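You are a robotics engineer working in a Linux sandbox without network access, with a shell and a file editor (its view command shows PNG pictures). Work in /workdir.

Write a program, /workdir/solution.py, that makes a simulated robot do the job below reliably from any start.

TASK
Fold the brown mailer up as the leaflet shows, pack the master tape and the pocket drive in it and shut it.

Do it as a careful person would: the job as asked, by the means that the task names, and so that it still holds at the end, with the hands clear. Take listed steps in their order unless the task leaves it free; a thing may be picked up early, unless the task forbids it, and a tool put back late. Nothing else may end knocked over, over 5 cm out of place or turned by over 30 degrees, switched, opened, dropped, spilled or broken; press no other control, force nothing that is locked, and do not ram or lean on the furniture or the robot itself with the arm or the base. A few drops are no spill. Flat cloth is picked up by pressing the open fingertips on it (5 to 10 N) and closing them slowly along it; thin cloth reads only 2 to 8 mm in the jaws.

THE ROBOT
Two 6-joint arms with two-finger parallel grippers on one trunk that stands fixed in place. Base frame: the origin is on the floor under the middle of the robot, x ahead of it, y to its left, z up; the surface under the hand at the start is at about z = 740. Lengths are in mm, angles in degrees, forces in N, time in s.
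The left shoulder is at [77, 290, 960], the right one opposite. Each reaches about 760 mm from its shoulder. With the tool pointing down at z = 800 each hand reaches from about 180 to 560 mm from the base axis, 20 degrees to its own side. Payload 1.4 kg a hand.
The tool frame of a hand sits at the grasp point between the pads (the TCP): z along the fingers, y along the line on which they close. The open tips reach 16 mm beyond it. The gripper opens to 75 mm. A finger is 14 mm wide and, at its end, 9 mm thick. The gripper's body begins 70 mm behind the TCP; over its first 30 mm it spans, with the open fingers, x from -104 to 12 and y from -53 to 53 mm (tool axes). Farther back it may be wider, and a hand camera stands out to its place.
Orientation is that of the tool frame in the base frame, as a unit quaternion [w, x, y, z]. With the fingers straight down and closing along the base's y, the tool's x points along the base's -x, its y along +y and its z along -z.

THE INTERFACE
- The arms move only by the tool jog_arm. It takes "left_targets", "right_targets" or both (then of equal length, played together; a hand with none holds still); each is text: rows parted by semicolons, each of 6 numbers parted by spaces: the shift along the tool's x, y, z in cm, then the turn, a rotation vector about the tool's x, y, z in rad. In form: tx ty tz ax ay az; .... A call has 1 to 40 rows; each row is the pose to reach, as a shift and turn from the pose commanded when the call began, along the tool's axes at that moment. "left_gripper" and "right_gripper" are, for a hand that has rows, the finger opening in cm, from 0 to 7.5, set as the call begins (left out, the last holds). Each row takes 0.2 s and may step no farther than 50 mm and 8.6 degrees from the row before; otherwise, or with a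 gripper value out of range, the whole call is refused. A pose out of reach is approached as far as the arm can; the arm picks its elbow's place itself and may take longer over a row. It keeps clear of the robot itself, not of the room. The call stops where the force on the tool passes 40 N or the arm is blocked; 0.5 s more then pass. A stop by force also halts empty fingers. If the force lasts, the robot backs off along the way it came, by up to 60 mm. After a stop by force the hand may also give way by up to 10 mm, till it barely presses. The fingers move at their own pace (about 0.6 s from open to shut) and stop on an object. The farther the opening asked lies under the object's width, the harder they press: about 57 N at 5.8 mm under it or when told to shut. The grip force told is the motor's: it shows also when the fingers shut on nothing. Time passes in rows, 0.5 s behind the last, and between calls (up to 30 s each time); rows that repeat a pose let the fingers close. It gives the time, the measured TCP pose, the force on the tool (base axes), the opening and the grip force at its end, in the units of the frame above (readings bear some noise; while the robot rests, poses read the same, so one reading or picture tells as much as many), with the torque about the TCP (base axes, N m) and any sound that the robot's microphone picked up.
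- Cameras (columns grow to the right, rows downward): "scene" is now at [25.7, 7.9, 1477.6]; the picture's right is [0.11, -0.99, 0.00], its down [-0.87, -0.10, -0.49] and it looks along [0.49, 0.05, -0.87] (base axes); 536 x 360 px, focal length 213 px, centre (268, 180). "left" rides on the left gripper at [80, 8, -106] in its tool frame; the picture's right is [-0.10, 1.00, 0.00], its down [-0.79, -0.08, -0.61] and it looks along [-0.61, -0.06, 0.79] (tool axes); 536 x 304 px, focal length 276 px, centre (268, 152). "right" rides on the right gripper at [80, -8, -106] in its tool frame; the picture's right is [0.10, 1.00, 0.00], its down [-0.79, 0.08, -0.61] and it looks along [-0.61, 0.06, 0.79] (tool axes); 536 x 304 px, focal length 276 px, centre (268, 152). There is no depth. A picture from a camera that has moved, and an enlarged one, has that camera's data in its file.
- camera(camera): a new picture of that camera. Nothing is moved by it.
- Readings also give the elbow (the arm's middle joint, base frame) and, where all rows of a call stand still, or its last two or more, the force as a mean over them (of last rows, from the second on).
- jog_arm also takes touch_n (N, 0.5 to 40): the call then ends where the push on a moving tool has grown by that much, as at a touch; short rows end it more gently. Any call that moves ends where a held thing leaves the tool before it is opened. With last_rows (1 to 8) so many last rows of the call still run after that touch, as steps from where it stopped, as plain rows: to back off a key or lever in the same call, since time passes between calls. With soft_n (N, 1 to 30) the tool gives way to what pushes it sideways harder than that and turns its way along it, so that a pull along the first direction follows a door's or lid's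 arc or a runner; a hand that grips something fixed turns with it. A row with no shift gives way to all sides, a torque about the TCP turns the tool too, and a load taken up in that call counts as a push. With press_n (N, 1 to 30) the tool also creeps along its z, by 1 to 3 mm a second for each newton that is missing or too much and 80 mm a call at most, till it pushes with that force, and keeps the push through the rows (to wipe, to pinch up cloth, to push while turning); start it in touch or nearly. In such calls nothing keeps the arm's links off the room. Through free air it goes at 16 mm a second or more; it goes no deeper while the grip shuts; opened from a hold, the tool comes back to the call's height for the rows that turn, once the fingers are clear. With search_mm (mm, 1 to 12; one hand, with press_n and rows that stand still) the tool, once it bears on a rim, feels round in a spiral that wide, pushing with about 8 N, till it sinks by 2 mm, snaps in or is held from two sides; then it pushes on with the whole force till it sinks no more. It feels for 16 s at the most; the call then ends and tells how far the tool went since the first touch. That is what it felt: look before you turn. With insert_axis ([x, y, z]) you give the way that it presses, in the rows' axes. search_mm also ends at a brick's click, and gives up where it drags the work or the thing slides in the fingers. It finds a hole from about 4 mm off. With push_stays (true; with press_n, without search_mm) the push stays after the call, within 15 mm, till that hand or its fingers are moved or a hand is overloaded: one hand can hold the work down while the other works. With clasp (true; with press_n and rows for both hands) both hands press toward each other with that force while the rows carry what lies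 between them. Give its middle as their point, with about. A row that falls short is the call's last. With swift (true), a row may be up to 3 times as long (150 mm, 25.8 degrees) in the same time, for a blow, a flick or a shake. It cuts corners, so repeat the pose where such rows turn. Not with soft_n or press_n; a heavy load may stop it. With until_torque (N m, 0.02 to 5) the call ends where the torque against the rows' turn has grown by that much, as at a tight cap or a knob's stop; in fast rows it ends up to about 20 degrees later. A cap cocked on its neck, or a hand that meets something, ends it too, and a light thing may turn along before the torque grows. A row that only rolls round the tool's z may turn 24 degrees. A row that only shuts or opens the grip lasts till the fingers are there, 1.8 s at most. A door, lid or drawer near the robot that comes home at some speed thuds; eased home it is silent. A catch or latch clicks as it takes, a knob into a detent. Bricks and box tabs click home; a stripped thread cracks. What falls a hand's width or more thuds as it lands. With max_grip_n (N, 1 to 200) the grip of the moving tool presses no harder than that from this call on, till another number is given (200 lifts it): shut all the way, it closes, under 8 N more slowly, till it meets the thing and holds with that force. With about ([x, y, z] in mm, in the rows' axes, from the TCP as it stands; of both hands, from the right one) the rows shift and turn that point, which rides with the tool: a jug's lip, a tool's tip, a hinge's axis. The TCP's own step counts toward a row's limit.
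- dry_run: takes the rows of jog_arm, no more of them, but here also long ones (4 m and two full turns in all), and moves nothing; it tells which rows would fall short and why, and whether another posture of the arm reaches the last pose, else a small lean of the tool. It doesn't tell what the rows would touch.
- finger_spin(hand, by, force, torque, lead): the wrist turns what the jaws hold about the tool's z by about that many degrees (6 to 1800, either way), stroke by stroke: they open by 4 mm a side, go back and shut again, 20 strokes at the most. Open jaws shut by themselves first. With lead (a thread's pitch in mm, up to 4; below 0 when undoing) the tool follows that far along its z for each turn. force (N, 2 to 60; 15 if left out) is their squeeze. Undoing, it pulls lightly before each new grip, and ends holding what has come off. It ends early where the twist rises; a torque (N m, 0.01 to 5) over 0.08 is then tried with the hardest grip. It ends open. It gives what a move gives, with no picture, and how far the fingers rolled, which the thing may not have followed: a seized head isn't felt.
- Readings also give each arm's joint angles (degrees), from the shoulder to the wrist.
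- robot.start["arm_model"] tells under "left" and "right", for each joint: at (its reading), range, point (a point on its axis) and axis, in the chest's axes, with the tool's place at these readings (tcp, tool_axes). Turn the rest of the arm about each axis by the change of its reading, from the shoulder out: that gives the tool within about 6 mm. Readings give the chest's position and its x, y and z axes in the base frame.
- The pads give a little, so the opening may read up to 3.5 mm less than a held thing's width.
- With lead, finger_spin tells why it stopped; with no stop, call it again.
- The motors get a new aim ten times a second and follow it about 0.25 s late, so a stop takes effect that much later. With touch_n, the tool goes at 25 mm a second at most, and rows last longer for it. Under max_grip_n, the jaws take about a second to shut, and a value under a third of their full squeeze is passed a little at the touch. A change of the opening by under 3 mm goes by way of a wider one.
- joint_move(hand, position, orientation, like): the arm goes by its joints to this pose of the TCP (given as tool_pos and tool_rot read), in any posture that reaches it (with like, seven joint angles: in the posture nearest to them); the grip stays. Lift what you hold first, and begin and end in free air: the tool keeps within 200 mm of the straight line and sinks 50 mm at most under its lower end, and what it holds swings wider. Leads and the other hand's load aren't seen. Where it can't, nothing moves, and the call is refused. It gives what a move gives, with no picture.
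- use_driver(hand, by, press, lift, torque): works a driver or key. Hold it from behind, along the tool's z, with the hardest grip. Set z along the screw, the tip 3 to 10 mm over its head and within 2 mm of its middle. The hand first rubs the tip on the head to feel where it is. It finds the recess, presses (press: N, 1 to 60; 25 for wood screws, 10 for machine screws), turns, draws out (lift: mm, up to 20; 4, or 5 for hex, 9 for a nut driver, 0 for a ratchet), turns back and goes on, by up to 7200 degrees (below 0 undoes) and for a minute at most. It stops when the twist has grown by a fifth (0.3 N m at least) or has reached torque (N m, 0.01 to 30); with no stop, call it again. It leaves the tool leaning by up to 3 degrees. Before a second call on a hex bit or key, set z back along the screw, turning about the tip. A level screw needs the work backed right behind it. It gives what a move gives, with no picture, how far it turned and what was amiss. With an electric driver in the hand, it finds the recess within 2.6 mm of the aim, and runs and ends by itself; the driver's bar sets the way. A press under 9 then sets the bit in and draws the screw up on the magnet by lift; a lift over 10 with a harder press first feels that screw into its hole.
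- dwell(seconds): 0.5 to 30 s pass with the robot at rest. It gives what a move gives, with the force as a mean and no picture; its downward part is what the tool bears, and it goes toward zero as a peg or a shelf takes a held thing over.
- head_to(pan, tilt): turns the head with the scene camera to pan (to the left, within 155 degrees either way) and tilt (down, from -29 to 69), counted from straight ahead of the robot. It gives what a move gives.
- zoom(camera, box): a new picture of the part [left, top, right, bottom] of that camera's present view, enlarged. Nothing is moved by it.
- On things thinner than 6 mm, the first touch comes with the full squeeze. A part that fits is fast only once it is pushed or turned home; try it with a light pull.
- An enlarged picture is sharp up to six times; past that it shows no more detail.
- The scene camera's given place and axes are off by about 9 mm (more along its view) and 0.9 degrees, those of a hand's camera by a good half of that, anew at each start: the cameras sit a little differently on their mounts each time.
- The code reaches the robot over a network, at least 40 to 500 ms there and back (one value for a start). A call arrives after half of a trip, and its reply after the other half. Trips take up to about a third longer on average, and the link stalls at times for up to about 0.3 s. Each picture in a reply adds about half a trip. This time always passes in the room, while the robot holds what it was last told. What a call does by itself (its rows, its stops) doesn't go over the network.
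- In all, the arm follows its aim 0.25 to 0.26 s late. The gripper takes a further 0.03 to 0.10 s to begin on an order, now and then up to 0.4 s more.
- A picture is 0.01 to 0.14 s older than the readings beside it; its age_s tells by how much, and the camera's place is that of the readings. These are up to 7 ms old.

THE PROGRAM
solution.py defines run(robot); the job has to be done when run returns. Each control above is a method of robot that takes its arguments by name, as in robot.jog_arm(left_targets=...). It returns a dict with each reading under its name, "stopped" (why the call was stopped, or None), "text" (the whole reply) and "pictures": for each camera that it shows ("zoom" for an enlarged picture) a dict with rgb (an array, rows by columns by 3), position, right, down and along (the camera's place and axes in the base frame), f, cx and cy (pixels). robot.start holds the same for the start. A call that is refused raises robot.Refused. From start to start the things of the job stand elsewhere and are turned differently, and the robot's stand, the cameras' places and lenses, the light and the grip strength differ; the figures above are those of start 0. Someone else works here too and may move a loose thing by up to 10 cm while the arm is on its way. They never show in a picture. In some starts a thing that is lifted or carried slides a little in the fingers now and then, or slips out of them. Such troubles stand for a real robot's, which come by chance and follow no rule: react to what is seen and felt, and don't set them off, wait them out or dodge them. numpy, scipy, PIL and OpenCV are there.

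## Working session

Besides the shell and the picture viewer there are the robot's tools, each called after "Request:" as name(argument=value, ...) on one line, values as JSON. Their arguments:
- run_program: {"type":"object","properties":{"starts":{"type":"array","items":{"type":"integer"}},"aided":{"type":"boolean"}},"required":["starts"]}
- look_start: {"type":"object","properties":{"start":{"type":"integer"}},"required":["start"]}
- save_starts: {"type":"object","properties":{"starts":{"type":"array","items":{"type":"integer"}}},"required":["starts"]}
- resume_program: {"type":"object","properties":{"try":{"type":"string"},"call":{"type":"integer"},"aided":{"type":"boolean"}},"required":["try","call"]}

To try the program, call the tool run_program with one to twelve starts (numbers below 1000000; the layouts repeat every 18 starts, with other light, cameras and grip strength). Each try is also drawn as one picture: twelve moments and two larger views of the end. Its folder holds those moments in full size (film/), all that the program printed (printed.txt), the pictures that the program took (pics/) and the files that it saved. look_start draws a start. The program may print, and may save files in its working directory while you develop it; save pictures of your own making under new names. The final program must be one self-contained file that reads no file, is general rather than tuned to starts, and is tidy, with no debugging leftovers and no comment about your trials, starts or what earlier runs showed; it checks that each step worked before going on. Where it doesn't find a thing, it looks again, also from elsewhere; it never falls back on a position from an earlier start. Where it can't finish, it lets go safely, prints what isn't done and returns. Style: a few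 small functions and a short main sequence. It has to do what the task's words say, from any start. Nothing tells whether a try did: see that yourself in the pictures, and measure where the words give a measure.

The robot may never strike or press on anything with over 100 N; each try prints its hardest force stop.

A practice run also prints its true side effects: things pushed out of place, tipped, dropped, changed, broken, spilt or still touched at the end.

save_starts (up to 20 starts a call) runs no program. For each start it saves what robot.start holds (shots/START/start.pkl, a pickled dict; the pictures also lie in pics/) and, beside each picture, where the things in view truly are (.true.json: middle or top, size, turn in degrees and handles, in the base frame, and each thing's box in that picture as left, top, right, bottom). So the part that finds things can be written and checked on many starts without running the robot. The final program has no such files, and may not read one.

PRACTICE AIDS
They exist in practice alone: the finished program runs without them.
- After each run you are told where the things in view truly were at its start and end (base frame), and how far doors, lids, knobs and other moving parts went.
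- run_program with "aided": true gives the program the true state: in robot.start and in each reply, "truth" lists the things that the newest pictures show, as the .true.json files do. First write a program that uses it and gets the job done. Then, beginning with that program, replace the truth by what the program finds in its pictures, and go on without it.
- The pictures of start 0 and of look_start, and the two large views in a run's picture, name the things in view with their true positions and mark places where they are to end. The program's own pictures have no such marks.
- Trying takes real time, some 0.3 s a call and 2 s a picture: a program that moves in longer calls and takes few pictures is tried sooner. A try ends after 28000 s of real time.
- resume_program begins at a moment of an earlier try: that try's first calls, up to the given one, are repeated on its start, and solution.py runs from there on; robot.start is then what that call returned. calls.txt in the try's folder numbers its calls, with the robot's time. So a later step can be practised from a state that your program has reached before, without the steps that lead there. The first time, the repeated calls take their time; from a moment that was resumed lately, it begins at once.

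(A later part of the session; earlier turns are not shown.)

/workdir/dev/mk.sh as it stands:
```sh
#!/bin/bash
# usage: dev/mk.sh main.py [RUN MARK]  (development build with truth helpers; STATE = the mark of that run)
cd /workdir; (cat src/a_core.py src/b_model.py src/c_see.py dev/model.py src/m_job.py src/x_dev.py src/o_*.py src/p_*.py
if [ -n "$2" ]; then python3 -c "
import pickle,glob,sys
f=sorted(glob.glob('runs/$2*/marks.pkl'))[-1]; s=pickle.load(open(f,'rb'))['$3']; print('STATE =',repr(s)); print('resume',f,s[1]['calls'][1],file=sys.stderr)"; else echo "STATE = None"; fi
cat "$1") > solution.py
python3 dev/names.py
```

```bash
cd /workdir && cat src/o_items.py src/o_place.py src/x_dev.py dev/model.py
```

```text
ITEMS = {'master tape': vec(80, 58, 17), 'pocket drive': vec(88, 46, 16)}


def from_shoulder(job, points):
    return np.asarray(points)[..., :2] - job.hands.arm[1].points[0, :2]


def reaching(job, point):
    """How the right hand stands to press on a point: it leans toward its shoulder when far, and away when near."""
    x, y = from_shoulder(job, point)
    near = np.interp(np.hypot(x, y), [150, 290, 400, 650], [-25, 0, 0, 48])
    return turn(vec(y, -x, 0) / np.hypot(x, y), near) @ turn(Z, -90) @ hand(1, -15, 0, 90)


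def slide_item(job, name, goal):
    """Presses shut fingers on an item and slides it over the table."""
    start = job.items[name](ITEMS[name] * Z)
    path = np.linspace(start, (*goal, job.box.p[2] + ITEMS[name][2]), 12)
    R, heading = reaching(job, start), (path[-1] - start) / np.linalg.norm(path[-1] - start)
    job.hands.move({1: [at(start + 70 * Z - 30 * R[:, 2], R), at(start + 16 * Z, R)]}, speed=220, grip=0)
    job.hands.move({1: [at(start, R), at(start, R, -7 * Z), at(start, R, -7 * Z)]}, speed=50)
    job.hands.move({1: [at(point, reaching(job, point), 7 * (SLIDING * heading - Z)) for point in path]}, speed=110)
    report(job, 'slid ' + name, '', 1)
    lift_off(job, 1)


def grasp_stance(job, item):
    """How the right hand can stand to grip an item across its width, or None."""
    arm = job.hands.arm[1]
    for out in (0, 12, -12, 24):
        for grasp in (item, item @ Frame(R=turn(Z, 180))):
            q, miss = arm.solve(grasp @ Frame(60 * Z, hand(1, out, 0, 90)), arm.q)
            if miss < 1 and np.minimum(q - arm.limits[0], arm.limits[1] - q).min() > .1:
                return grasp, out
    return None


def pack_item(job, name, level):
    """Grips an item across its width and lays it in the middle of the mailer at this height."""
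    width, depth = ITEMS[name][1], 7
    grasp, out = grasp_stance(job, job.items[name])
    R = hand(1, out, 0, 90)
    job.hands.move({1: [at(120 * Z, R), at(90 * Z, R)]}, grasp, speed=220, grip=75)
    grasp, out = grasp_stance(job, see_item(job, name, job.hand_picture(1)))
    job.hands.move({1: [at(30 * Z, R), at(depth * Z, R)]}, grasp, speed=80)
    job.hands.move({1: [at(depth * Z, R)] * 4}, grasp, grip=0)
    report(job, 'gripped', '', 1)
    if abs(job.hands.arm[1].opening - width) > 5:
        raise Failed('the fingers missed the ' + name)
    job.hands.move({1: [at(100 * Z, R)]}, grasp, speed=120)
    R, place = turn(X, 7) @ R, vec(0, 4, level + depth + 5)
    job.go(1, at((130, -45, 115), R), at((0, -20, 110), R), at((0, -4, 80), R), speed=150)
    hshot(job, 1)
    job.go(1, at(place, R), speed=60)
    report(job, 'lowered', 'l fw', 1)
    job.go(1, *[at(place, R)] * 2, grip=width + 6)
    hshot(job, 1)
    job.go(1, at(place + (0, -8, 60), R), at((0, -25, 120), R), speed=100)
    report(job, 'packed', 'l fw', 1)


MIDDLE = vec(0, 45, 0)  # the flat blank lies within 230 mm of this point
SLIDING = .42  # friction of card on the table


def placed(job, point, where, yaw):
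    """The mailer's frame with this point of it at this place."""
    R = turn(Z, yaw)
    return Frame(vec(*where, job.box.p[2]) - R @ (point * vec(1, 1, 0)), R)


def slide(job, sides, goal, force, extra=1.):
    """Takes the mailer to the goal with hands that press on it or grip it."""
    grasps, start, twist = {side: job.now(side) for side in sides}, job.box, wrap(goal.yaw - job.box.yaw)
    pivot = np.mean([grasp.p for grasp in grasps.values()], axis=0)
    poses = [placed(job, pivot, (start(pivot) + share * (goal(pivot) - start(pivot)))[:2], start.yaw + share * twist)
             for share in np.linspace(0, extra, 9)]
    ways = {}
    for side, grasp in grasps.items():
        path = [pose @ grasp for pose in poses]
        heading = np.gradient([step.p for step in path], axis=0)
        heading /= np.linalg.norm(heading, axis=1)[:, None] + .3
        ways[side] = [(path[0], -force * Z)] + [(step, force * (SLIDING * h - Z)) for step, h in zip(path, heading)]
    job.hands.move(ways, speed=90)
    job.box = goal


def drag_spots(job, halfway):
    """For each hand, a spot well inside the flat blank and far out on its own side."""
    inside = cv2.erode(np.uint8(LABELS >= 0), np.ones((57, 57)))[::20, ::20]
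    spots = np.insert(np.argwhere(inside)[:, ::-1] * 10. - GRID, 2, 0, axis=1)
    ahead, left, _ = (halfway(spots) - (370, halfway(MIDDLE)[1], 0)).T
    return {side: spots[np.argmin(np.abs(left + side * 125) + np.maximum(np.abs(ahead) - 15, 0) * .8)] for side in NAME}


def drag(job, goal):
    """Presses the fingertips of both hands on the flat blank, and slides and turns it."""
    halfway = job.box.toward(goal, .5)
    spots = drag_spots(job, halfway)
    R = {side: turn(Z, -90 - halfway.yaw) @ hand(side, out=28, roll=65) for side in NAME}
    job.both({side: [at(spots[side] + 75 * Z, R[side]), at(spots[side] + 18 * Z, R[side])] for side in NAME}, speed=220, grip=0)
    job.both({side: [at(spots[side] + 2 * Z, R[side])] for side in NAME}, speed=50)
    slide(job, NAME, goal, 6, 1.1)
    report(job, 'dragged', '', 1, -1)
    lift_off(job, *NAME)
    make_way(job, *NAME)
    look(job, reach=48)


def place_blank(job, where, yaw):
    for _ in range(8):
        twist = wrap(yaw - job.box.yaw)
        if abs(twist) < 6 and np.linalg.norm(job.box(MIDDLE)[:2] - where) < 12:
            return
        drag(job, placed(job, MIDDLE, where, job.box.yaw + np.clip(twist, -48, 48)))


def place_tray(job, where=(386, 25), yaw=-90):
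    """Moves the mailer by its front wall."""
    for _ in range(3):
        if abs(wrap(job.box.yaw - yaw)) < 4 and np.linalg.norm(job.box.p[:2] - where) < 11:
            return
        grip_front(job, -1, 28, 10, 0)
        slide(job, [-1], placed(job, np.zeros(3), where, yaw), 0)
        report(job, 'carried', '', -1)
        lift_off(job, -1)
        make_way(job, -1)
        look(job)


# ---- development helpers (truth based)
import pickle
np.set_printoptions(precision=1, suppress=True, linewidth=200)
TRUTH, MARGIN, MARKS, CALLS = {}, {}, {}, [0]
def SIM(r): return type(r).__name__ == 'Sim'
import builtins
def print(*a): builtins.print(*a, file=LOG or None, flush=True)
LOG = None
VAR = 0
def say(*a): print(*a)
def ini(n): return ''.join(w[0] for w in n.split())
_note = Hands.note
def _dev_note(self, reply):
    CALLS[0] += 1
    for t in TRUTH.values(): t['old'] = 1
    for t in reply.get('truth') or []:
        TRUTH[t['name'].replace('brown mailer ', '')] = dict(t)
    self.last = reply if 'time_s' in reply else getattr(self, 'last', {})
    if reply.get('stopped'): print('STOPPED', reply['stopped'])
    for line in reply['text'].split('\n'):
        if not line.startswith(('time_s', 'left_', 'right_', 'chest', 'head pan', 'stops so', 'stopped', 'picture', 'left joints allow', 'right joints allow')) and line.strip() and not reply.get('pictures'): print('  TEXT#%d' % CALLS[0], line[:330])
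    return _note(self, reply)
Hands.note = _dev_note
def _dev_check(self, arm, q, miss):
    m = np.degrees(np.minimum(q - arm.limits[0], arm.limits[1] - q))
    if miss > 1 or m.min() < 3: MARGIN[arm.name] = (round(miss), np.degrees(q).round().tolist())
Hands.check = _dev_check
_loaded = Arm.loaded
def _dev_loaded(self, pose, push, q):
    out = _loaded(self, pose, push, q); t = np.degrees(self.forward(out[1])[1][:3].T @ push / 1000 / STIFFNESS)
    if np.abs(t).max() > 13.5: MARGIN['trail ' + self.name] = max(MARGIN.get('trail ' + self.name, 0), round(np.abs(t).max(), 1))
    return out
Arm.loaded = _dev_loaded
def tru(k):
    for n, t in TRUTH.items():
        if ini(n) == k and 'now' in t: return '%.0f%s' % (t['now'], '?' if 'old' in t else '')
    return '-'
def report(job, tag, names='', *sides):
    m = TRUTH.get('brown mailer'); r = job.robot
    s = '%-9s #%d t=%.0f ' % (tag, CALLS[0], job.hands.last.get('time_s', 0))
    if m: s += 'box %s %.0f/%s%s ' % (np.round(m['centre']).astype(int), m['yaw'], m['tilt'], '?' if 'old' in m else '')
    s += ' '.join('%s=%s' % (k, tru(k)) for k in names.split())
    for side in sides:
        a = job.hands.arm[side]; s += ' %s %s F %s op %.1f' % (a.name[0].upper(), job.now(side).p, job.box.R.T @ a.force(), a.opening)
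    if MARGIN: s += ' LIMIT %s' % MARGIN; MARGIN.clear()
    if SIM(r):
        if getattr(r, 'guard', (99,))[0] < 25: s += ' GUARD %.0f %s' % r.guard
        r.guard = (99, '')
        if r.hits: s += ' HITS ' + ', '.join('%s|%s %.0f' % (*k, v) for k, v in r.hits.items()); r.hits = {}
        if getattr(r, 'near', 0): s += ' NEAR ' + ' '.join('%s|%s' % k + ('' if k[0][2:] == 'f' else ':%.0f' % v) for k, v in sorted(r.near.items())); r.near = {}
        if getattr(r, 'showc', 0): s += ' C ' + ', '.join('%s|%s %.1f' % (*k, v) for k, v in r.contacts().items())
        if getattr(r, 'auto', 0): r.snap(tag)
    if not (SIM(r) and getattr(r, 'quiet', 0)): print(s)
def looked(job, picture=None):
    m = TRUTH.get('brown mailer')
    s = 'look      #%d fit %.2f box %s %.1f' % (CALLS[0], job.fit, job.box.p, job.box.yaw)
    if m and 'old' not in m: job.off = vec(*(job.box.p[:2] - m['centre'][:2]), job.box.p[2] - 740)
    if m: s += ' err %s %.1f tilt %s' % (job.box.p[:2] - m['centre'][:2], wrap(job.box.yaw - m['yaw']), m['tilt'])
    if not (SIM(job.robot) and getattr(job.robot, 'quiet', 0)): print(s, ' '.join('%s=%.0f(%s)' % (ini(n), a, tru(ini(n))) for n, a in job.angle.items() if abs(a) > 4))
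    if picture is not None:
        frames = picture.seen(job.panels()); im = np.uint8(picture.rgb[..., ::-1] * (.8 + .2 * picture.free[..., None]))
        for u, v in Edges(picture, frames).pixels(frames): im[int(round(v)) % 360, int(round(u)) % 536] = (0, 255, 0)
        cv2.imwrite('look%03d.png' % CALLS[0], im)
        pickle.dump((picture.rgb.astype(np.uint8), picture.free.astype(np.uint8), picture.camera.p, picture.camera.R, picture.f, picture.centre, job.box.p, job.box.R, job.angle, {k: dict(v) for k, v in TRUTH.items()}), open('look%03d.pkl' % CALLS[0], 'wb'))
_hinit = Hands.__init__
def _dev_init(self, robot):
    robot.start.setdefault('arm_model', MODEL)
    robot.start.setdefault('chest position', [0, 0, 960]); robot.start.setdefault('chest axes', np.eye(3))
    global LOG
    if not SIM(robot): LOG = open('log.txt', 'w')
    _hinit(self, robot); self.last = robot.start
Hands.__init__ = _dev_init
def shot(job, point=(0, 0, 30), rad=150):
    if not SIM(job.robot): job.scene_picture(job.box(vec(*point) + CUBE * (rad, rad, 0)))
def hshot(job, side):
    if not SIM(job.robot): keep(job, job.hand_picture(side), 'hand')
def _pack(v): return ('F', v.p.tolist(), v.R.tolist()) if isinstance(v, Frame) else ('A', v.tolist()) if isinstance(v, np.ndarray) else ('D', {k: _pack(x) for k, x in v.items()}) if isinstance(v, dict) else ('V', float(v) if isinstance(v, np.floating) else v)
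def _unpack(v): return Frame(*v[1:]) if v[0] == 'F' else np.array(v[1]) if v[0] == 'A' else {k: _unpack(x) for k, x in v[1].items()} if v[0] == 'D' else v[1]
def state(job):
    return _pack(dict(calls=CALLS[0], job={k: v for k, v in vars(job).items() if k not in ('robot', 'hands', 'scene', 'views', 'gripping', 'table')},
                      scene=job.scene and dict(camera=job.scene.camera, f=job.scene.f, centre=job.scene.centre),
                      arms={s: {k: getattr(a, k) for k in ('sent', 'aim', 'push', 'offset', 'shift', 'mount')} for s, a in job.hands.arm.items()}))
def mark(job, name):
    if SIM(job.robot): pickle.dump((job.robot.save(), state(job)), open(f'/workdir/loc/{name}.pkl', 'wb')); return
    MARKS[name] = state(job); pickle.dump(MARKS, open('marks.pkl', 'wb')); print('MARK', name, CALLS[0])
def resumed(robot, st):
    job = Job(robot); st = _unpack(st); vars(job).update(st['job']); CALLS[0] = st['calls']
    for s, d in st['arms'].items(): vars(job.hands.arm[s]).update(d)
    if st['scene']: job.scene = Picture.__new__(Picture); vars(job.scene).update(st['scene'])
    return job
def see_item(job, name, picture=None):
    if not SIM(job.robot) and picture is None:
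        job.scene_picture()
        t = TRUTH[name]; picture = job.scene_picture(vec(*t['centre']) + CUBE * (110, 110, 0))
    t = TRUTH[name]; keep(job, picture, 'item')
    off = vec(0, 0, 0) if SIM(job.robot) else job.off
    job.items[name] = Frame(vec(*t['centre']) - ITEMS[name] * Z / 2 + off, turn(Z, t['yaw'])); say('item', name, t['centre'], t['yaw'], t['tilt'], 'old' in t)
    return job.items[name]
def keep(job, picture, tag):
    if not SIM(job.robot): pickle.dump((picture.rgb.astype(np.uint8), picture.free.astype(np.uint8), picture.camera.p, picture.camera.R, picture.f, picture.centre, job.box.p, job.box.R, job.angle, {k: dict(v) for k, v in TRUTH.items()}), open('%s%03d.pkl' % (tag, CALLS[0]), 'wb'))
def start_up(robot):
    if STATE: return resumed(robot, STATE)
    if SIM(robot): return resume(robot, os.environ['M']) if 'M' in os.environ else fresh(robot)
    job = Job(robot)
    job.hands.note(robot.head_to(pan=0, tilt=62))
    make_way(job, 1, -1)
    look_for_blank(job)
    learn_errors(job)
    look(job); mark(job, 'cal'); keep(job, job.scene_picture(), 'scene')
    return job
MODEL={'left': {'at': [-33.66, 4.52, 0.0, 99.4, 75.68, 90.59, -33.6], 'range': [[-148.0, 173.0], [-88.0, 118.0], [0.0, 0.0], [2.0, 175.0], [-88.0, 88.0], [2.0, 178.0], [-118.0, 118.0]], 'point': [[60.0, 300.0, -40.9], [76.7, 311.1, 0.0], [76.7, 311.1, 0.0], [94.0, 322.6, 263.2], [303.9, 462.4, 262.5], [337.2, 484.6, 188.8], [304.3, 463.2, 153.2]], 'axis': [[0.0, 0.0, -1.0], [-0.5543, 0.8323, 0.0], [0.0, 0.0, 0.0], [-0.5543, 0.8323, 0.0], [-0.5543, 0.8323, 0.0], [0.8323, 0.5543, 0.007], [-0.0001, -0.0125, 0.9999]], 'slides': [False, False, False, False, False, False, False], 'tcp': [260.4, 464.7, 22.2], 'tool_axes': [[-1.0, -0.0012, -0.0001], [-0.0012, 0.9999, 0.0125], [0.0001, 0.0125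, -0.9999]]}, 'right': {'at': [30.56, 14.83, 0.0, 86.31, 78.97, 89.72, 30.44], 'range': [[-148.0, 173.0], [-88.0, 118.0], [0.0, 0.0], [2.0, 175.0], [-88.0, 88.0], [2.0, 178.0], [-118.0, 118.0]], 'point': [[60.0, -300.0, -40.9], [77.2, -289.8, 0.0], [77.2, -289.8, 0.0], [135.4, -255.5, 255.2], [352.4, -127.4, 266.8], [386.3, -107.4, 192.7], [352.1, -127.3, 157.5]], 'axis': [[0.0, 0.0, 1.0], [-0.5084, 0.8611, 0.0], [0.0, 0.0, 0.0], [-0.5084, 0.8611, 0.0], [-0.5084, 0.8611, 0.0], [-0.8611, -0.5084, 0.0018], [-0.0041, 0.0033, -1.0]], 'slides': [False, False, False, False, False, False, False], 'tcp': [307.6, -127.0, 26.7], 'tool_axes': [[-1.0, -0.002, 0.0041], [-0.002, 1.0, 0.0033], [-0.0041, 0.0033, -1.0]]}}
SCENE0={'position': [21.2, -1.7, 1473.4], 'right': [-0.0244, -0.9997, 0.0], 'down': [-0.8998, 0.022, -0.4358], 'along': [0.4357, -0.0106, -0.9], 'f': 218.6, 'cx': 268.0, 'cy': 180.0, 'age_s': 0.122}
```

```bash
cd /workdir && cat src/p_fold.py src/p_lid.py
```

```text
def hold(job, side, point, R, push=(0, 0, -18), grip=0):
    """Presses fingertips on the card."""
    point = vec(*point, 5)
    job.go(side, at(point + 85 * Z, R), at(point + 14 * Z, R), speed=220, grip=grip)
    job.go(side, at(point - 4 * Z, R), speed=60)
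    job.go(side, at(job.now(side).p, R, push))


def grip_panel(job, side, name, point, R, force, angle=91):
    """Grips a panel that stands about upright, sets its wall to an angle and presses the mailer on the table by it."""
    upright = Frame(point, R)
    now = panel_frames(job.angle)[name] @ panel_frames({'front wall': angle, 'back wall': angle})[name].inverse() @ upright
    rolled = R @ turn(rotvec(R.T @ now.R) * (.3, 1, 1))  # the arm can't follow the whole slant of the lid
    job.go(side, at(now(-95 * Z), rolled), speed=220, grip=56)
    job.go(side, at(now.p, rolled), speed=100)
    job.gripping.add(side)
    if not 1 < job.hands.grip(side, 0) < 8:
        raise Failed('the fingers missed the ' + name)
    job.go(side, at(upright.p + (job.now(side).p - now.p) * (1, 0, 1), R, -force * Z / 2), speed=50)
    job.go(side, at(job.now(side).p, R, -force * Z))
    job.angle[name.replace('lid', 'back wall')] = angle - 1


def grip_front(job, side, x=48, out=30, force=16):
    grip_panel(job, side, 'front wall', (side * x, -51, 35), hand(side, out, -1, 90), force)


def grip_lid(job, side):
    grip_panel(job, side, 'lid', (side * 57, 50, 91), hand(side, 55, 1, 90), 15)


def lift_off(job, *sides, height=110):
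    for side in job.gripping & set(sides):
        job.go(side, at(job.now(side).p, job.now(side).R))
        job.hands.grip(side, 45)
        job.go(side, at(job.now(side)(-70 * Z), job.now(side).R), speed=150)
        job.gripping.remove(side)
    now = {side: job.now(side) for side in sides}
    job.both({side: [at(pose.p, pose.R), at(pose(-max(0, height - pose.p[2]) * Z), pose.R)] for side, pose in now.items()}, speed=200)


def attempt(job, step, unsure, done, tries=6):
    """Repeats a step till the picture shows that it has worked."""
    for _ in range(tries):
        if done():
            return
        try:
            step(job)
        except Failed as trouble:
            report(job, 'FAILED %s' % trouble, '', 1, -1)
        lift_off(job, *NAME)
        make_way(job, *NAME)
        report(job, 'away')
        look(job, unsure)
    if not done():
        raise Failed('the %s did not fold' % ' and the '.join(unsure))


class Flap:
    """A wall of the mailer, and the point of an edge by which a hand raises it."""

    def __init__(self, name, side, pivot, edge, moment):
        self.name, self.side = name, side
        self.pivot = vec(*pivot, 1.5)
        self.radius = np.linalg.norm(vec(*edge, 1.5) - self.pivot)
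        self.out = (vec(*edge, 1.5) - self.pivot) / self.radius
        self.force = moment / self.radius

    def along(self, angle):
        return self.out * cos(angle) + Z * sin(angle)

    def normal(self, angle):
        return Z * cos(angle) - self.out * sin(angle)

    def edge(self, angle):
        return self.pivot + self.radius * self.along(angle)

    def behind(self, angle, overlap):
        """Where the fingertips are when they lie against the flap, so far below its edge."""
        point = self.edge(angle) - overlap * self.along(max(angle, 90)) + 8 * self.out
        return np.maximum(point, (-np.inf, -np.inf, 3))


def break_crease(job, flap, R, top, squeeze, slant=(0, 0, 0)):
    """Slides the shut fingers over the table against the edge of a flat wall and lifts it by friction."""
    side, out = flap.side, flap.out
    beside = flap.edge(0) + 12 * out + 3 * Z
    job.go(side, at(beside + 70 * Z, R), at(beside + 10 * Z, R), speed=220, grip=0)
    job.go(side, at(beside - 6 * Z, R), at(beside - 6 * Z, R, -3.5 * Z), speed=40)
    start = job.now(side).p - 4 * out
    job.go(side, *[at(start, R, -share * min(squeeze[1][0], 7.5) * (out + slant) - 3.5 * Z) for share in np.linspace(.3, 1, 8)])
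    offset = job.now(side).p - flap.edge(0)
    report(job, 'touch', ini(flap.name), side, -side)
    if abs(offset @ out - 7) > 9:
        raise Failed('the fingers missed the edge of the ' + flap.name)
    way = [at(flap.edge(a) + offset, R, flap.force * min(1, a / 8) * flap.normal(a) - np.interp(a, *squeeze) * (flap.along(a) + slant))
           for a in (0, 3, *np.arange(top, 6, -10)[::-1])]
    job.go(side, *way, speed=flap.radius * .8)
    report(job, 'lift', ini(flap.name), side, -side)
    job.go(side, at(job.now(side).p + 8 * out, R), at(flap.edge(top / 2) + 25 * out + 12 * Z, R), speed=150)


def push_over(job, flap, R, top, overlap, seconds, last=1):
    """Gets behind a wall that has begun to rise, pushes it on to the top angle and holds it there."""
    side, start = flap.side, job.angle[flap.name]
    first = flap.behind(start, overlap) + 14 * flap.out
    job.go(side, at(first + 10 * flap.out + (overlap + 20) * Z, R), at(first, R), speed=220, grip=0)
    way = [at(flap.behind(a, overlap), R, flap.force * np.interp(a, [start, start + 12], [0, 1])
              * (np.interp(a, [start, start * 1.5 + 25], [0, 1]) * flap.normal(a) - np.interp(a, [35, 50, 80], [.8, .6, 0]) * flap.along(a)))
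           for a in np.linspace(start, top, 14)]
    job.go(side, *way, at(flap.behind(top, overlap), R, last * flap.force * flap.normal(top)), speed=flap.radius)
    job.hands.dwell(seconds)
    report(job, 'over', ini(flap.name) + ' l llw', side, -side)
    job.go(side, *[at(flap.behind(a, overlap), R) for a in np.linspace(top - 10, 65, 6)], at(flap.behind(62, -25), R), speed=200)
    report(job, 'rest', ini(flap.name) + ' l llw', side, -side)


def raise_front(job):
    flap = Flap('front wall', 1, (26, -51.5), (26, -112.3), 265)
    if job.angle[flap.name] < 8:
        hold(job, -1, (0, 22), hand(-1, near=-33, roll=90), (0, -4, -18))
        break_crease(job, flap, hand(1, roll=-90), 50, ([15, 50], [8, 7.5]))
    else:
        hold(job, -1, (-10, 62), hand(-1, near=-33, roll=90), (0, -3, -15))
        push_over(job, flap, hand(1, near=15, roll=-90), 148, 13, 7, 2.8)


def raise_back(job):
    """The half-raised lid outweighs the floor and tips it, so its angle is measured with the floor held down."""
    flap = Flap('back wall', -1, (-92, 51.5), (-92, 199), 265)
    if job.angle[flap.name] < 35:
        hold(job, 1, (-20, 5), hand(1, out=30, roll=60), (0, 3, -18))
        look(job, {flap.name: (0, 40)})
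        for _ in range(3):
            if job.angle[flap.name] < 6:
                break_crease(job, flap, hand(-1, roll=71), 55, ([15, 50], [8, 5]), -.3 * X)
                make_way(job, -1)
                look(job, {flap.name: (0, 40)})
        lift_off(job, 1)
    if job.angle[flap.name] >= 6:
        hold(job, 1, (141, 0), hand(1, out=25, near=12), (0, 0, -18))
        push_over(job, flap, hand(-1, out=39, roll=85), 145, 18, 7, 1.3)


EAR_STANCES = {'back': ([0, 60, 100], [(42, -10, -25), (45, 10, -30), (45, 28, -30)]),
               'front': ([0, 60, 130], [(40, 18, 100), (45, 15, 90), (45, 8, 80)])}


def fold_ear(job, side, end):
    """Pushes an ear round low down, so that its wall stays upright."""
    name, toward = '%s %s ear' % (NAME[side], end), 1 if end == 'back' else -1

    def behind(angle, gap=10, radius=36, force=0):
        frame = panel_frames({**job.angle, name: angle})[name]
        knots, stances = EAR_STANCES[end]
        R = hand(side, *(np.interp(angle, knots, column) for column in zip(*stances)))
        return at(frame((side * (80 + radius), toward * 65, -gap)), R, force * frame.R @ Z)
    start = job.angle[name]
    first = behind(start, 22, 85)[0]
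    job.go(side, at(first.p + 70 * Z, first.R), at(first.p, first.R), behind(start, 22), speed=200, grip=0)
    job.go(side, *[behind(a, force=np.interp(a - start, [0, 15], [0, 3])) for a in np.linspace(start, 146, 14)], speed=45)
    job.hands.dwell(3)
    report(job, 'ear', ini(name) + ' fw bw', side, -side)
    last = behind(146)[0]
    job.go(side, behind(125), behind(110), at(behind(110)[0].p + (side * 45, 0, 70), last.R), speed=150)
    report(job, 'rest', ini(name) + ' fw bw', side, -side)


def fold_ears(job, side):
    grip_front(job, -side)
    report(job, 'grip', 'fw', -side)
    for end in ('back', 'front'):
        if job.angle['%s %s ear' % (NAME[side], end)] < 68:
            fold_ear(job, side, end)


def by_finger(side, point, R, opening, push=(0, 0, 0)):
    """The waypoint that puts the middle of one finger's tip on a point: the inner finger, or the front one if the hand is rolled."""
    return at(point + R @ (0, -side * (opening / 2 + 4), 4), R, push)


def side_parts(side):
    return [NAME[side] + part for part in (' outer wall', ' wall top', ' inner wall')]


def behind_strip(side, outer, bend, across=0., along=0., gap=5):
    """The waypoint that lays the inner finger on the end of a side flap whose two upper creases share the bend."""
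    parts, slope = side_parts(side), outer + bend
    frame = panel_frames(dict(zip(parts, (outer, bend / 2, bend / 2))))[parts[2]]
    lean, near = np.interp(slope, [60, 130, 180, 240], [0, 15, 15, 0]), np.interp(slope, [40, 100], [0, 32])
    point = frame((side * 209.5, np.interp(slope, [40, 120], [-20, -13]), -1.5)) - turn(-side * Y, max(slope, 90 - lean)) @ (side * 20, 0, gap)
    return by_finger(side, np.maximum(point, (-np.inf, -np.inf, 8)), hand(side, lean, near), 62, frame.R @ (-side * along, 0, across))


def roll_over(job, side):
    """Pushes a half-raised side flap up, over the ears and down with one finger, while the other comes to lie outside."""
    names = ' '.join(map(ini, side_parts(side)))
    outer, top, inner = (job.angle[name] for name in side_parts(side))
    bend, first = top + inner, behind_strip(side, outer, top + inner, gap=20)[0]
    job.go(side, at(first.p + (side * 10, 0, 60), first.R), at(first.p, first.R), speed=220, grip=62)
    steps = [(o, bend + np.interp(o - outer, [0, 20], [0, 22]), np.interp(o - outer, [0, 15], [.5, 1.7]), np.interp(o + bend, [30, 70], [2, 0]))
             for o in np.linspace(outer, 90, 7)]
    steps += [(90, b, 3.3, np.interp(b, [90, 130], [0, -2])) for b in np.linspace(min(bend + 22, 130), 152, 9)[1:]]
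    for i in range(0, len(steps), 5):
        job.go(side, *(behind_strip(side, *step) for step in steps[i:i + 5]), speed=70)
        report(job, 'roll %d %d' % steps[i + 4][:2], names + ' fw bw l llw', side)


def stroke_down(job, side, squeeze, lean):
    """Grips the double wall lightly and pushes down till the fingers slide, so that they drag the inner wall along."""
    R, clicks, x = hand(side, lean, 32), job.hands.clicks, job.now(side).p[0]
    job.hands.grip(side, 14)
    job.go(side, at((x, -10, 39), R))
    job.hands.grip(side, 0, squeeze)
    report(job, 'light', ' '.join(map(ini, side_parts(side))), side)
    for share in 1.7, 2.2, 2.8:
        if job.hands.clicks == clicks and job.now(side).p[2] > 25:
            job.go(side, at((x, -10, 32), R, -share * squeeze * Z), speed=30)
            report(job, 'stroke', ' '.join(map(ini, side_parts(side))), side)
    job.go(side, at(job.now(side).p, R))


def latch(job, side):
    """Squeezes the double wall shut, and strokes the inner wall down till its tab clicks into the slot."""
    names = ' '.join(map(ini, side_parts(side))) + ' fw bw'
    R, clicks = hand(side, 0, 32), job.hands.clicks
    job.go(side, *[at((side * 84, -10, 26), R, -6 * Z)] * 2, grip=46)
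    job.go(side, at((side * 79, -10, job.now(side).p[2]), R))
    report(job, 'deep', names, side)
    for squeeze, lean in (6, 0), (7, 2), (6, -2), (8.5, 1), (5, 4), (8, -1):
        if job.hands.clicks == clicks and job.hands.grip(side, 0) > 11:
            report(job, 'jam', names, side)
            job.go(side, at(job.now(side).p, R, 4 * Z), at(job.now(side).p, R))
        report(job, 'shut', names, side)
        if job.hands.clicks > clicks:
            break
        stroke_down(job, side, squeeze, lean)


def flatten_wing(job):
    """Pushes back the wing by which the back wall was raised, as it would stand in the side flap's way."""
    R = hand(-1, 35, 10, 90)
    job.go(-1, at((-135, 5, 150), R), at((-108, 12, 118), R), speed=200, grip=0)
    job.go(-1, at((-108, 60, 118), R, 2.5 * Y), speed=60)
    report(job, 'flatten', 'llw l bw', -1)
    job.go(-1, at((-108, 25, 118), R), at((-150, 5, 140), R), speed=150)
    report(job, 'flat', 'llw l bw', -1)


def fold_side(job, side):
    names = side_parts(side)
    place_tray(job)
    grip_lid(job, -side)
    report(job, 'held', 'fw bw l', -side)
    look(job, {'back wall': (60, 100)})
    if side < 0 and job.angle['left lid wing'] > 4:
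        flatten_wing(job)

    def end_height():
        return panel_frames(job.angle)[names[2]]((side * 209.5, 0, 0))[2]
    for _ in range(2):
        if end_height() < 15:
            break_crease(job, Flap(names[0], side, (side * 83.3, -27), (side * 209.5, -27), 160), hand(side), 55, ([3, 15], [6, 3]))
            make_way(job, side)
            look(job, dict.fromkeys(names[:2], (0, 50)))
    if end_height() >= 15:
        roll_over(job, side)
        clicks = job.hands.clicks
        try:
            latch(job, side)
        finally:
            job.hands.grip(side, 40)
            if job.hands.clicks == clicks:  # a loose inner wall would hook the finger
                job.go(side, *(behind_strip(side, *step) for step in ((90, 150), (90, 130), (80, 110), (60, 100), (45, 90, 0, 0, 25))), speed=60, grip=62)
                report(job, 'backed', ' '.join(map(ini, names)), side)


TUCKED = 112  # bent so far, the tuck flap passes the front wall and keeps most of its spring


def behind_tuck(job, angle, opening, gap=0, push=(0, 0, 0), radius=34):
    """The waypoint that lays the right hand's front finger on the outside of the tuck flap."""
    frame = panel_frames({**job.angle, 'tuck flap': angle})['tuck flap']
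    R = turn(X, np.interp(angle, [40, TUCKED], [0, -30])) @ hand(1, 55, 0, 90)
    return by_finger(1, frame((18, 212 + radius, -gap - np.interp(angle, [0, 60], [6.5, 10]))), R, opening, frame.R @ push)


def fold_tuck(job):
    """Clamps the lid high up and pushes the tuck flap over."""
    opening = 54
    grip_panel(job, -1, 'lid', (-58, 50, 116), hand(-1, 72, 1, 90), 14)
    report(job, 'clamp', 'bw l tf llw', -1)
    look(job, {'back wall': (70, 100)})
    start, holder = job.angle['tuck flap'], job.now(-1)
    first = behind_tuck(job, start, opening, 18, radius=43)[0]
    job.go(1, at(first(-85 * Z) - 70 * Y, first.R), at(first(-85 * Z), first.R), at(first.p, first.R), speed=200, grip=opening)
    for part in np.split(np.r_[start + np.arange(3), np.linspace(start + 10, TUCKED + 5, 12)], 3):
        way = [behind_tuck(job, a, opening, push=np.interp(a - start, [0, 3, 40], [2, 7, 6]) * Z, radius=43) for a in part]
        job.both({1: way, -1: [at(holder.p, holder.R, -14 * Z - push * Y) for _, push in way]}, speed=45)
        report(job, 'tuck %d' % part[-1], 'bw l tf', 1, -1)
    job.hands.dwell(5)
    last = behind_tuck(job, 60, opening, 15)[0]
    job.go(1, behind_tuck(job, 95, opening), at(last.p, last.R), at(last(-60 * Z), last.R))
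    report(job, 'rest', 'bw l tf', 1, -1)


def fold_wing(job, side):
    """Pushes a wing round with the front finger and pinches it flat against the lid."""
    name, R, opening = NAME[side] + ' lid wing', hand(side, 74, 0, 90), 52
    names = 'bw l tf llw rlw'
    grip_panel(job, -side, 'front wall', (-side * 22, -55, 49), turn(X, 4) @ hand(-side, 62, 0, 90), 16, 86)
    report(job, 'held', names, -side)
    look(job)

    def behind(angle, gap=5, force=0):
        give = {'back wall': np.interp(force * cos(angle), [-2, 0, 2], [84, job.angle['back wall'], 91]), 'lid': 1.6 * force * cos(angle)}
        frame = panel_frames({**job.angle, **give, name: angle})[name]
        return by_finger(side, frame((side * 113, 152, -1.5 - gap)), R, opening, force * frame.R @ Z)
    start = job.angle[name]
    first = behind(start, 22)[0]
    job.go(side, at(first(-45 * Z) - 60 * Y + 15 * Z, R), at(first(-45 * Z), R), at(first.p, R), speed=200, grip=opening)
    for part in np.split(np.r_[start + np.arange(3), np.linspace(start + 10, 135, 12)], 3):
        job.go(side, *[behind(a, force=np.interp(a - start, [0, 3, 40], [1.5, 5, 4])) for a in part], speed=45)
        report(job, 'wing %d' % part[-1], names, side, -side)
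    job.go(side, at(job.now(side).p - 10 * Y, R), grip=30)
    job.hands.grip(side, 9)
    report(job, 'pinch', names, side, -side)
    job.hands.dwell(5)
    job.go(side, behind(140), behind(110), behind(90), behind(80, 12), at(behind(80, 12)[0](-60 * Z), R), grip=opening)
    report(job, 'rest', names, side, -side)


def lid_frame(job, angle):
    return panel_frames({**job.angle, 'lid': angle})['lid']


def straddle(job):
    """Pushes the tuck flap down toward the lid's crease, and holds it so between the fingers."""
    opening, start = 54, job.angle['tuck flap']
    first = behind_tuck(job, start, opening, 18)[0]
    job.go(1, at(first(-70 * Z), first.R), at(first.p, first.R), speed=200, grip=opening)
    for part in np.split(np.linspace(start, TUCKED - 4, 6), 2):
        job.go(1, *[behind_tuck(job, a, opening, push=np.interp(a - start, [0, 15], [0, 5.5]) * vec(0, -np.interp(a, [70, 105], [.6, 0]), 1)) for a in part], speed=45)
        report(job, 'push %d' % part[-1], 'bw l tf', 1)
    job.hands.grip(1, 36)
    report(job, 'straddle', 'bw l tf', 1)


def shut_lid(job):
    straddle(job)
    grasp = lid_frame(job, job.angle['lid']).inverse() @ job.now(1)

    def on_lid(angle):
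        """The force that shuts the lid and neither tips nor slides the mailer."""
        return lid_frame(job, angle).R @ vec(0, -min(7, 2.6 / np.tan(np.radians(max(angle, 1)))), 2.6)
    job.go(1, at(job.now(1).p, job.now(1).R, -7 * Z))
    report(job, 'free', 'bw l tf llw rlw', 1)
    for a, b in ((8, 24), (32, 48), (52, 58), (62, 70)):
        job.go(1, *[(lid_frame(job, a) @ grasp, on_lid(a)) for a in np.linspace(a, b, 3)], speed=50)
        report(job, 'lid %d' % b, 'fw bw l tf llw rlw', 1)
    opening = 48
    spot = grasp((0, -22, -4))

    def press(angle, slant, force):
        R = turn(X, slant) @ hand(1, 50, 0, 90)
        return at(lid_frame(job, angle)(spot) + R @ (0, opening / 2 + 4, 4), R, force * lid_frame(job, angle).R @ Z)
    job.go(1, press(72, 15, 2.6), press(76, 0, 3), speed=40, grip=opening)
    report(job, 'let go', 'fw bw l tf llw rlw', 1)
    job.go(1, press(84, -5, 5), press(92, -10, 9), speed=40)
    report(job, 'home', 'fw bw l tf llw rlw', 1)
    job.hands.dwell(10)
    job.go(1, press(90, -10, 0), at(press(90, -10, 0)[0].p + 70 * Z, press(90, -10, 0)[0].R), speed=40)
    report(job, 'shut', 'fw bw l tf llw rlw', 1)
```

```bash
cd /workdir && dev/mk.sh dev/m16.py && cat dev/log.sh
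```

```text
undefined: none
#!/bin/bash
# usage: dev/log.sh RUN [grep -v pattern] [width]
for d in /workdir/runs/$1*; do echo "== $(basename $d)"; grep -Ev "^(view|calibrated|scene|away|MARK${2:+|$2})" $d/log.txt | sed -E 's/ +/ /g; s/\[ /[/g; s/box \[([0-9]+ -?[0-9]+) [0-9]+\]/[\1]/; s/ op -?0\.[0-9]//g; s/([0-9])\.[0-9]?([] ])/\1\2/g' | cut -c1-${3:-200}; done
```

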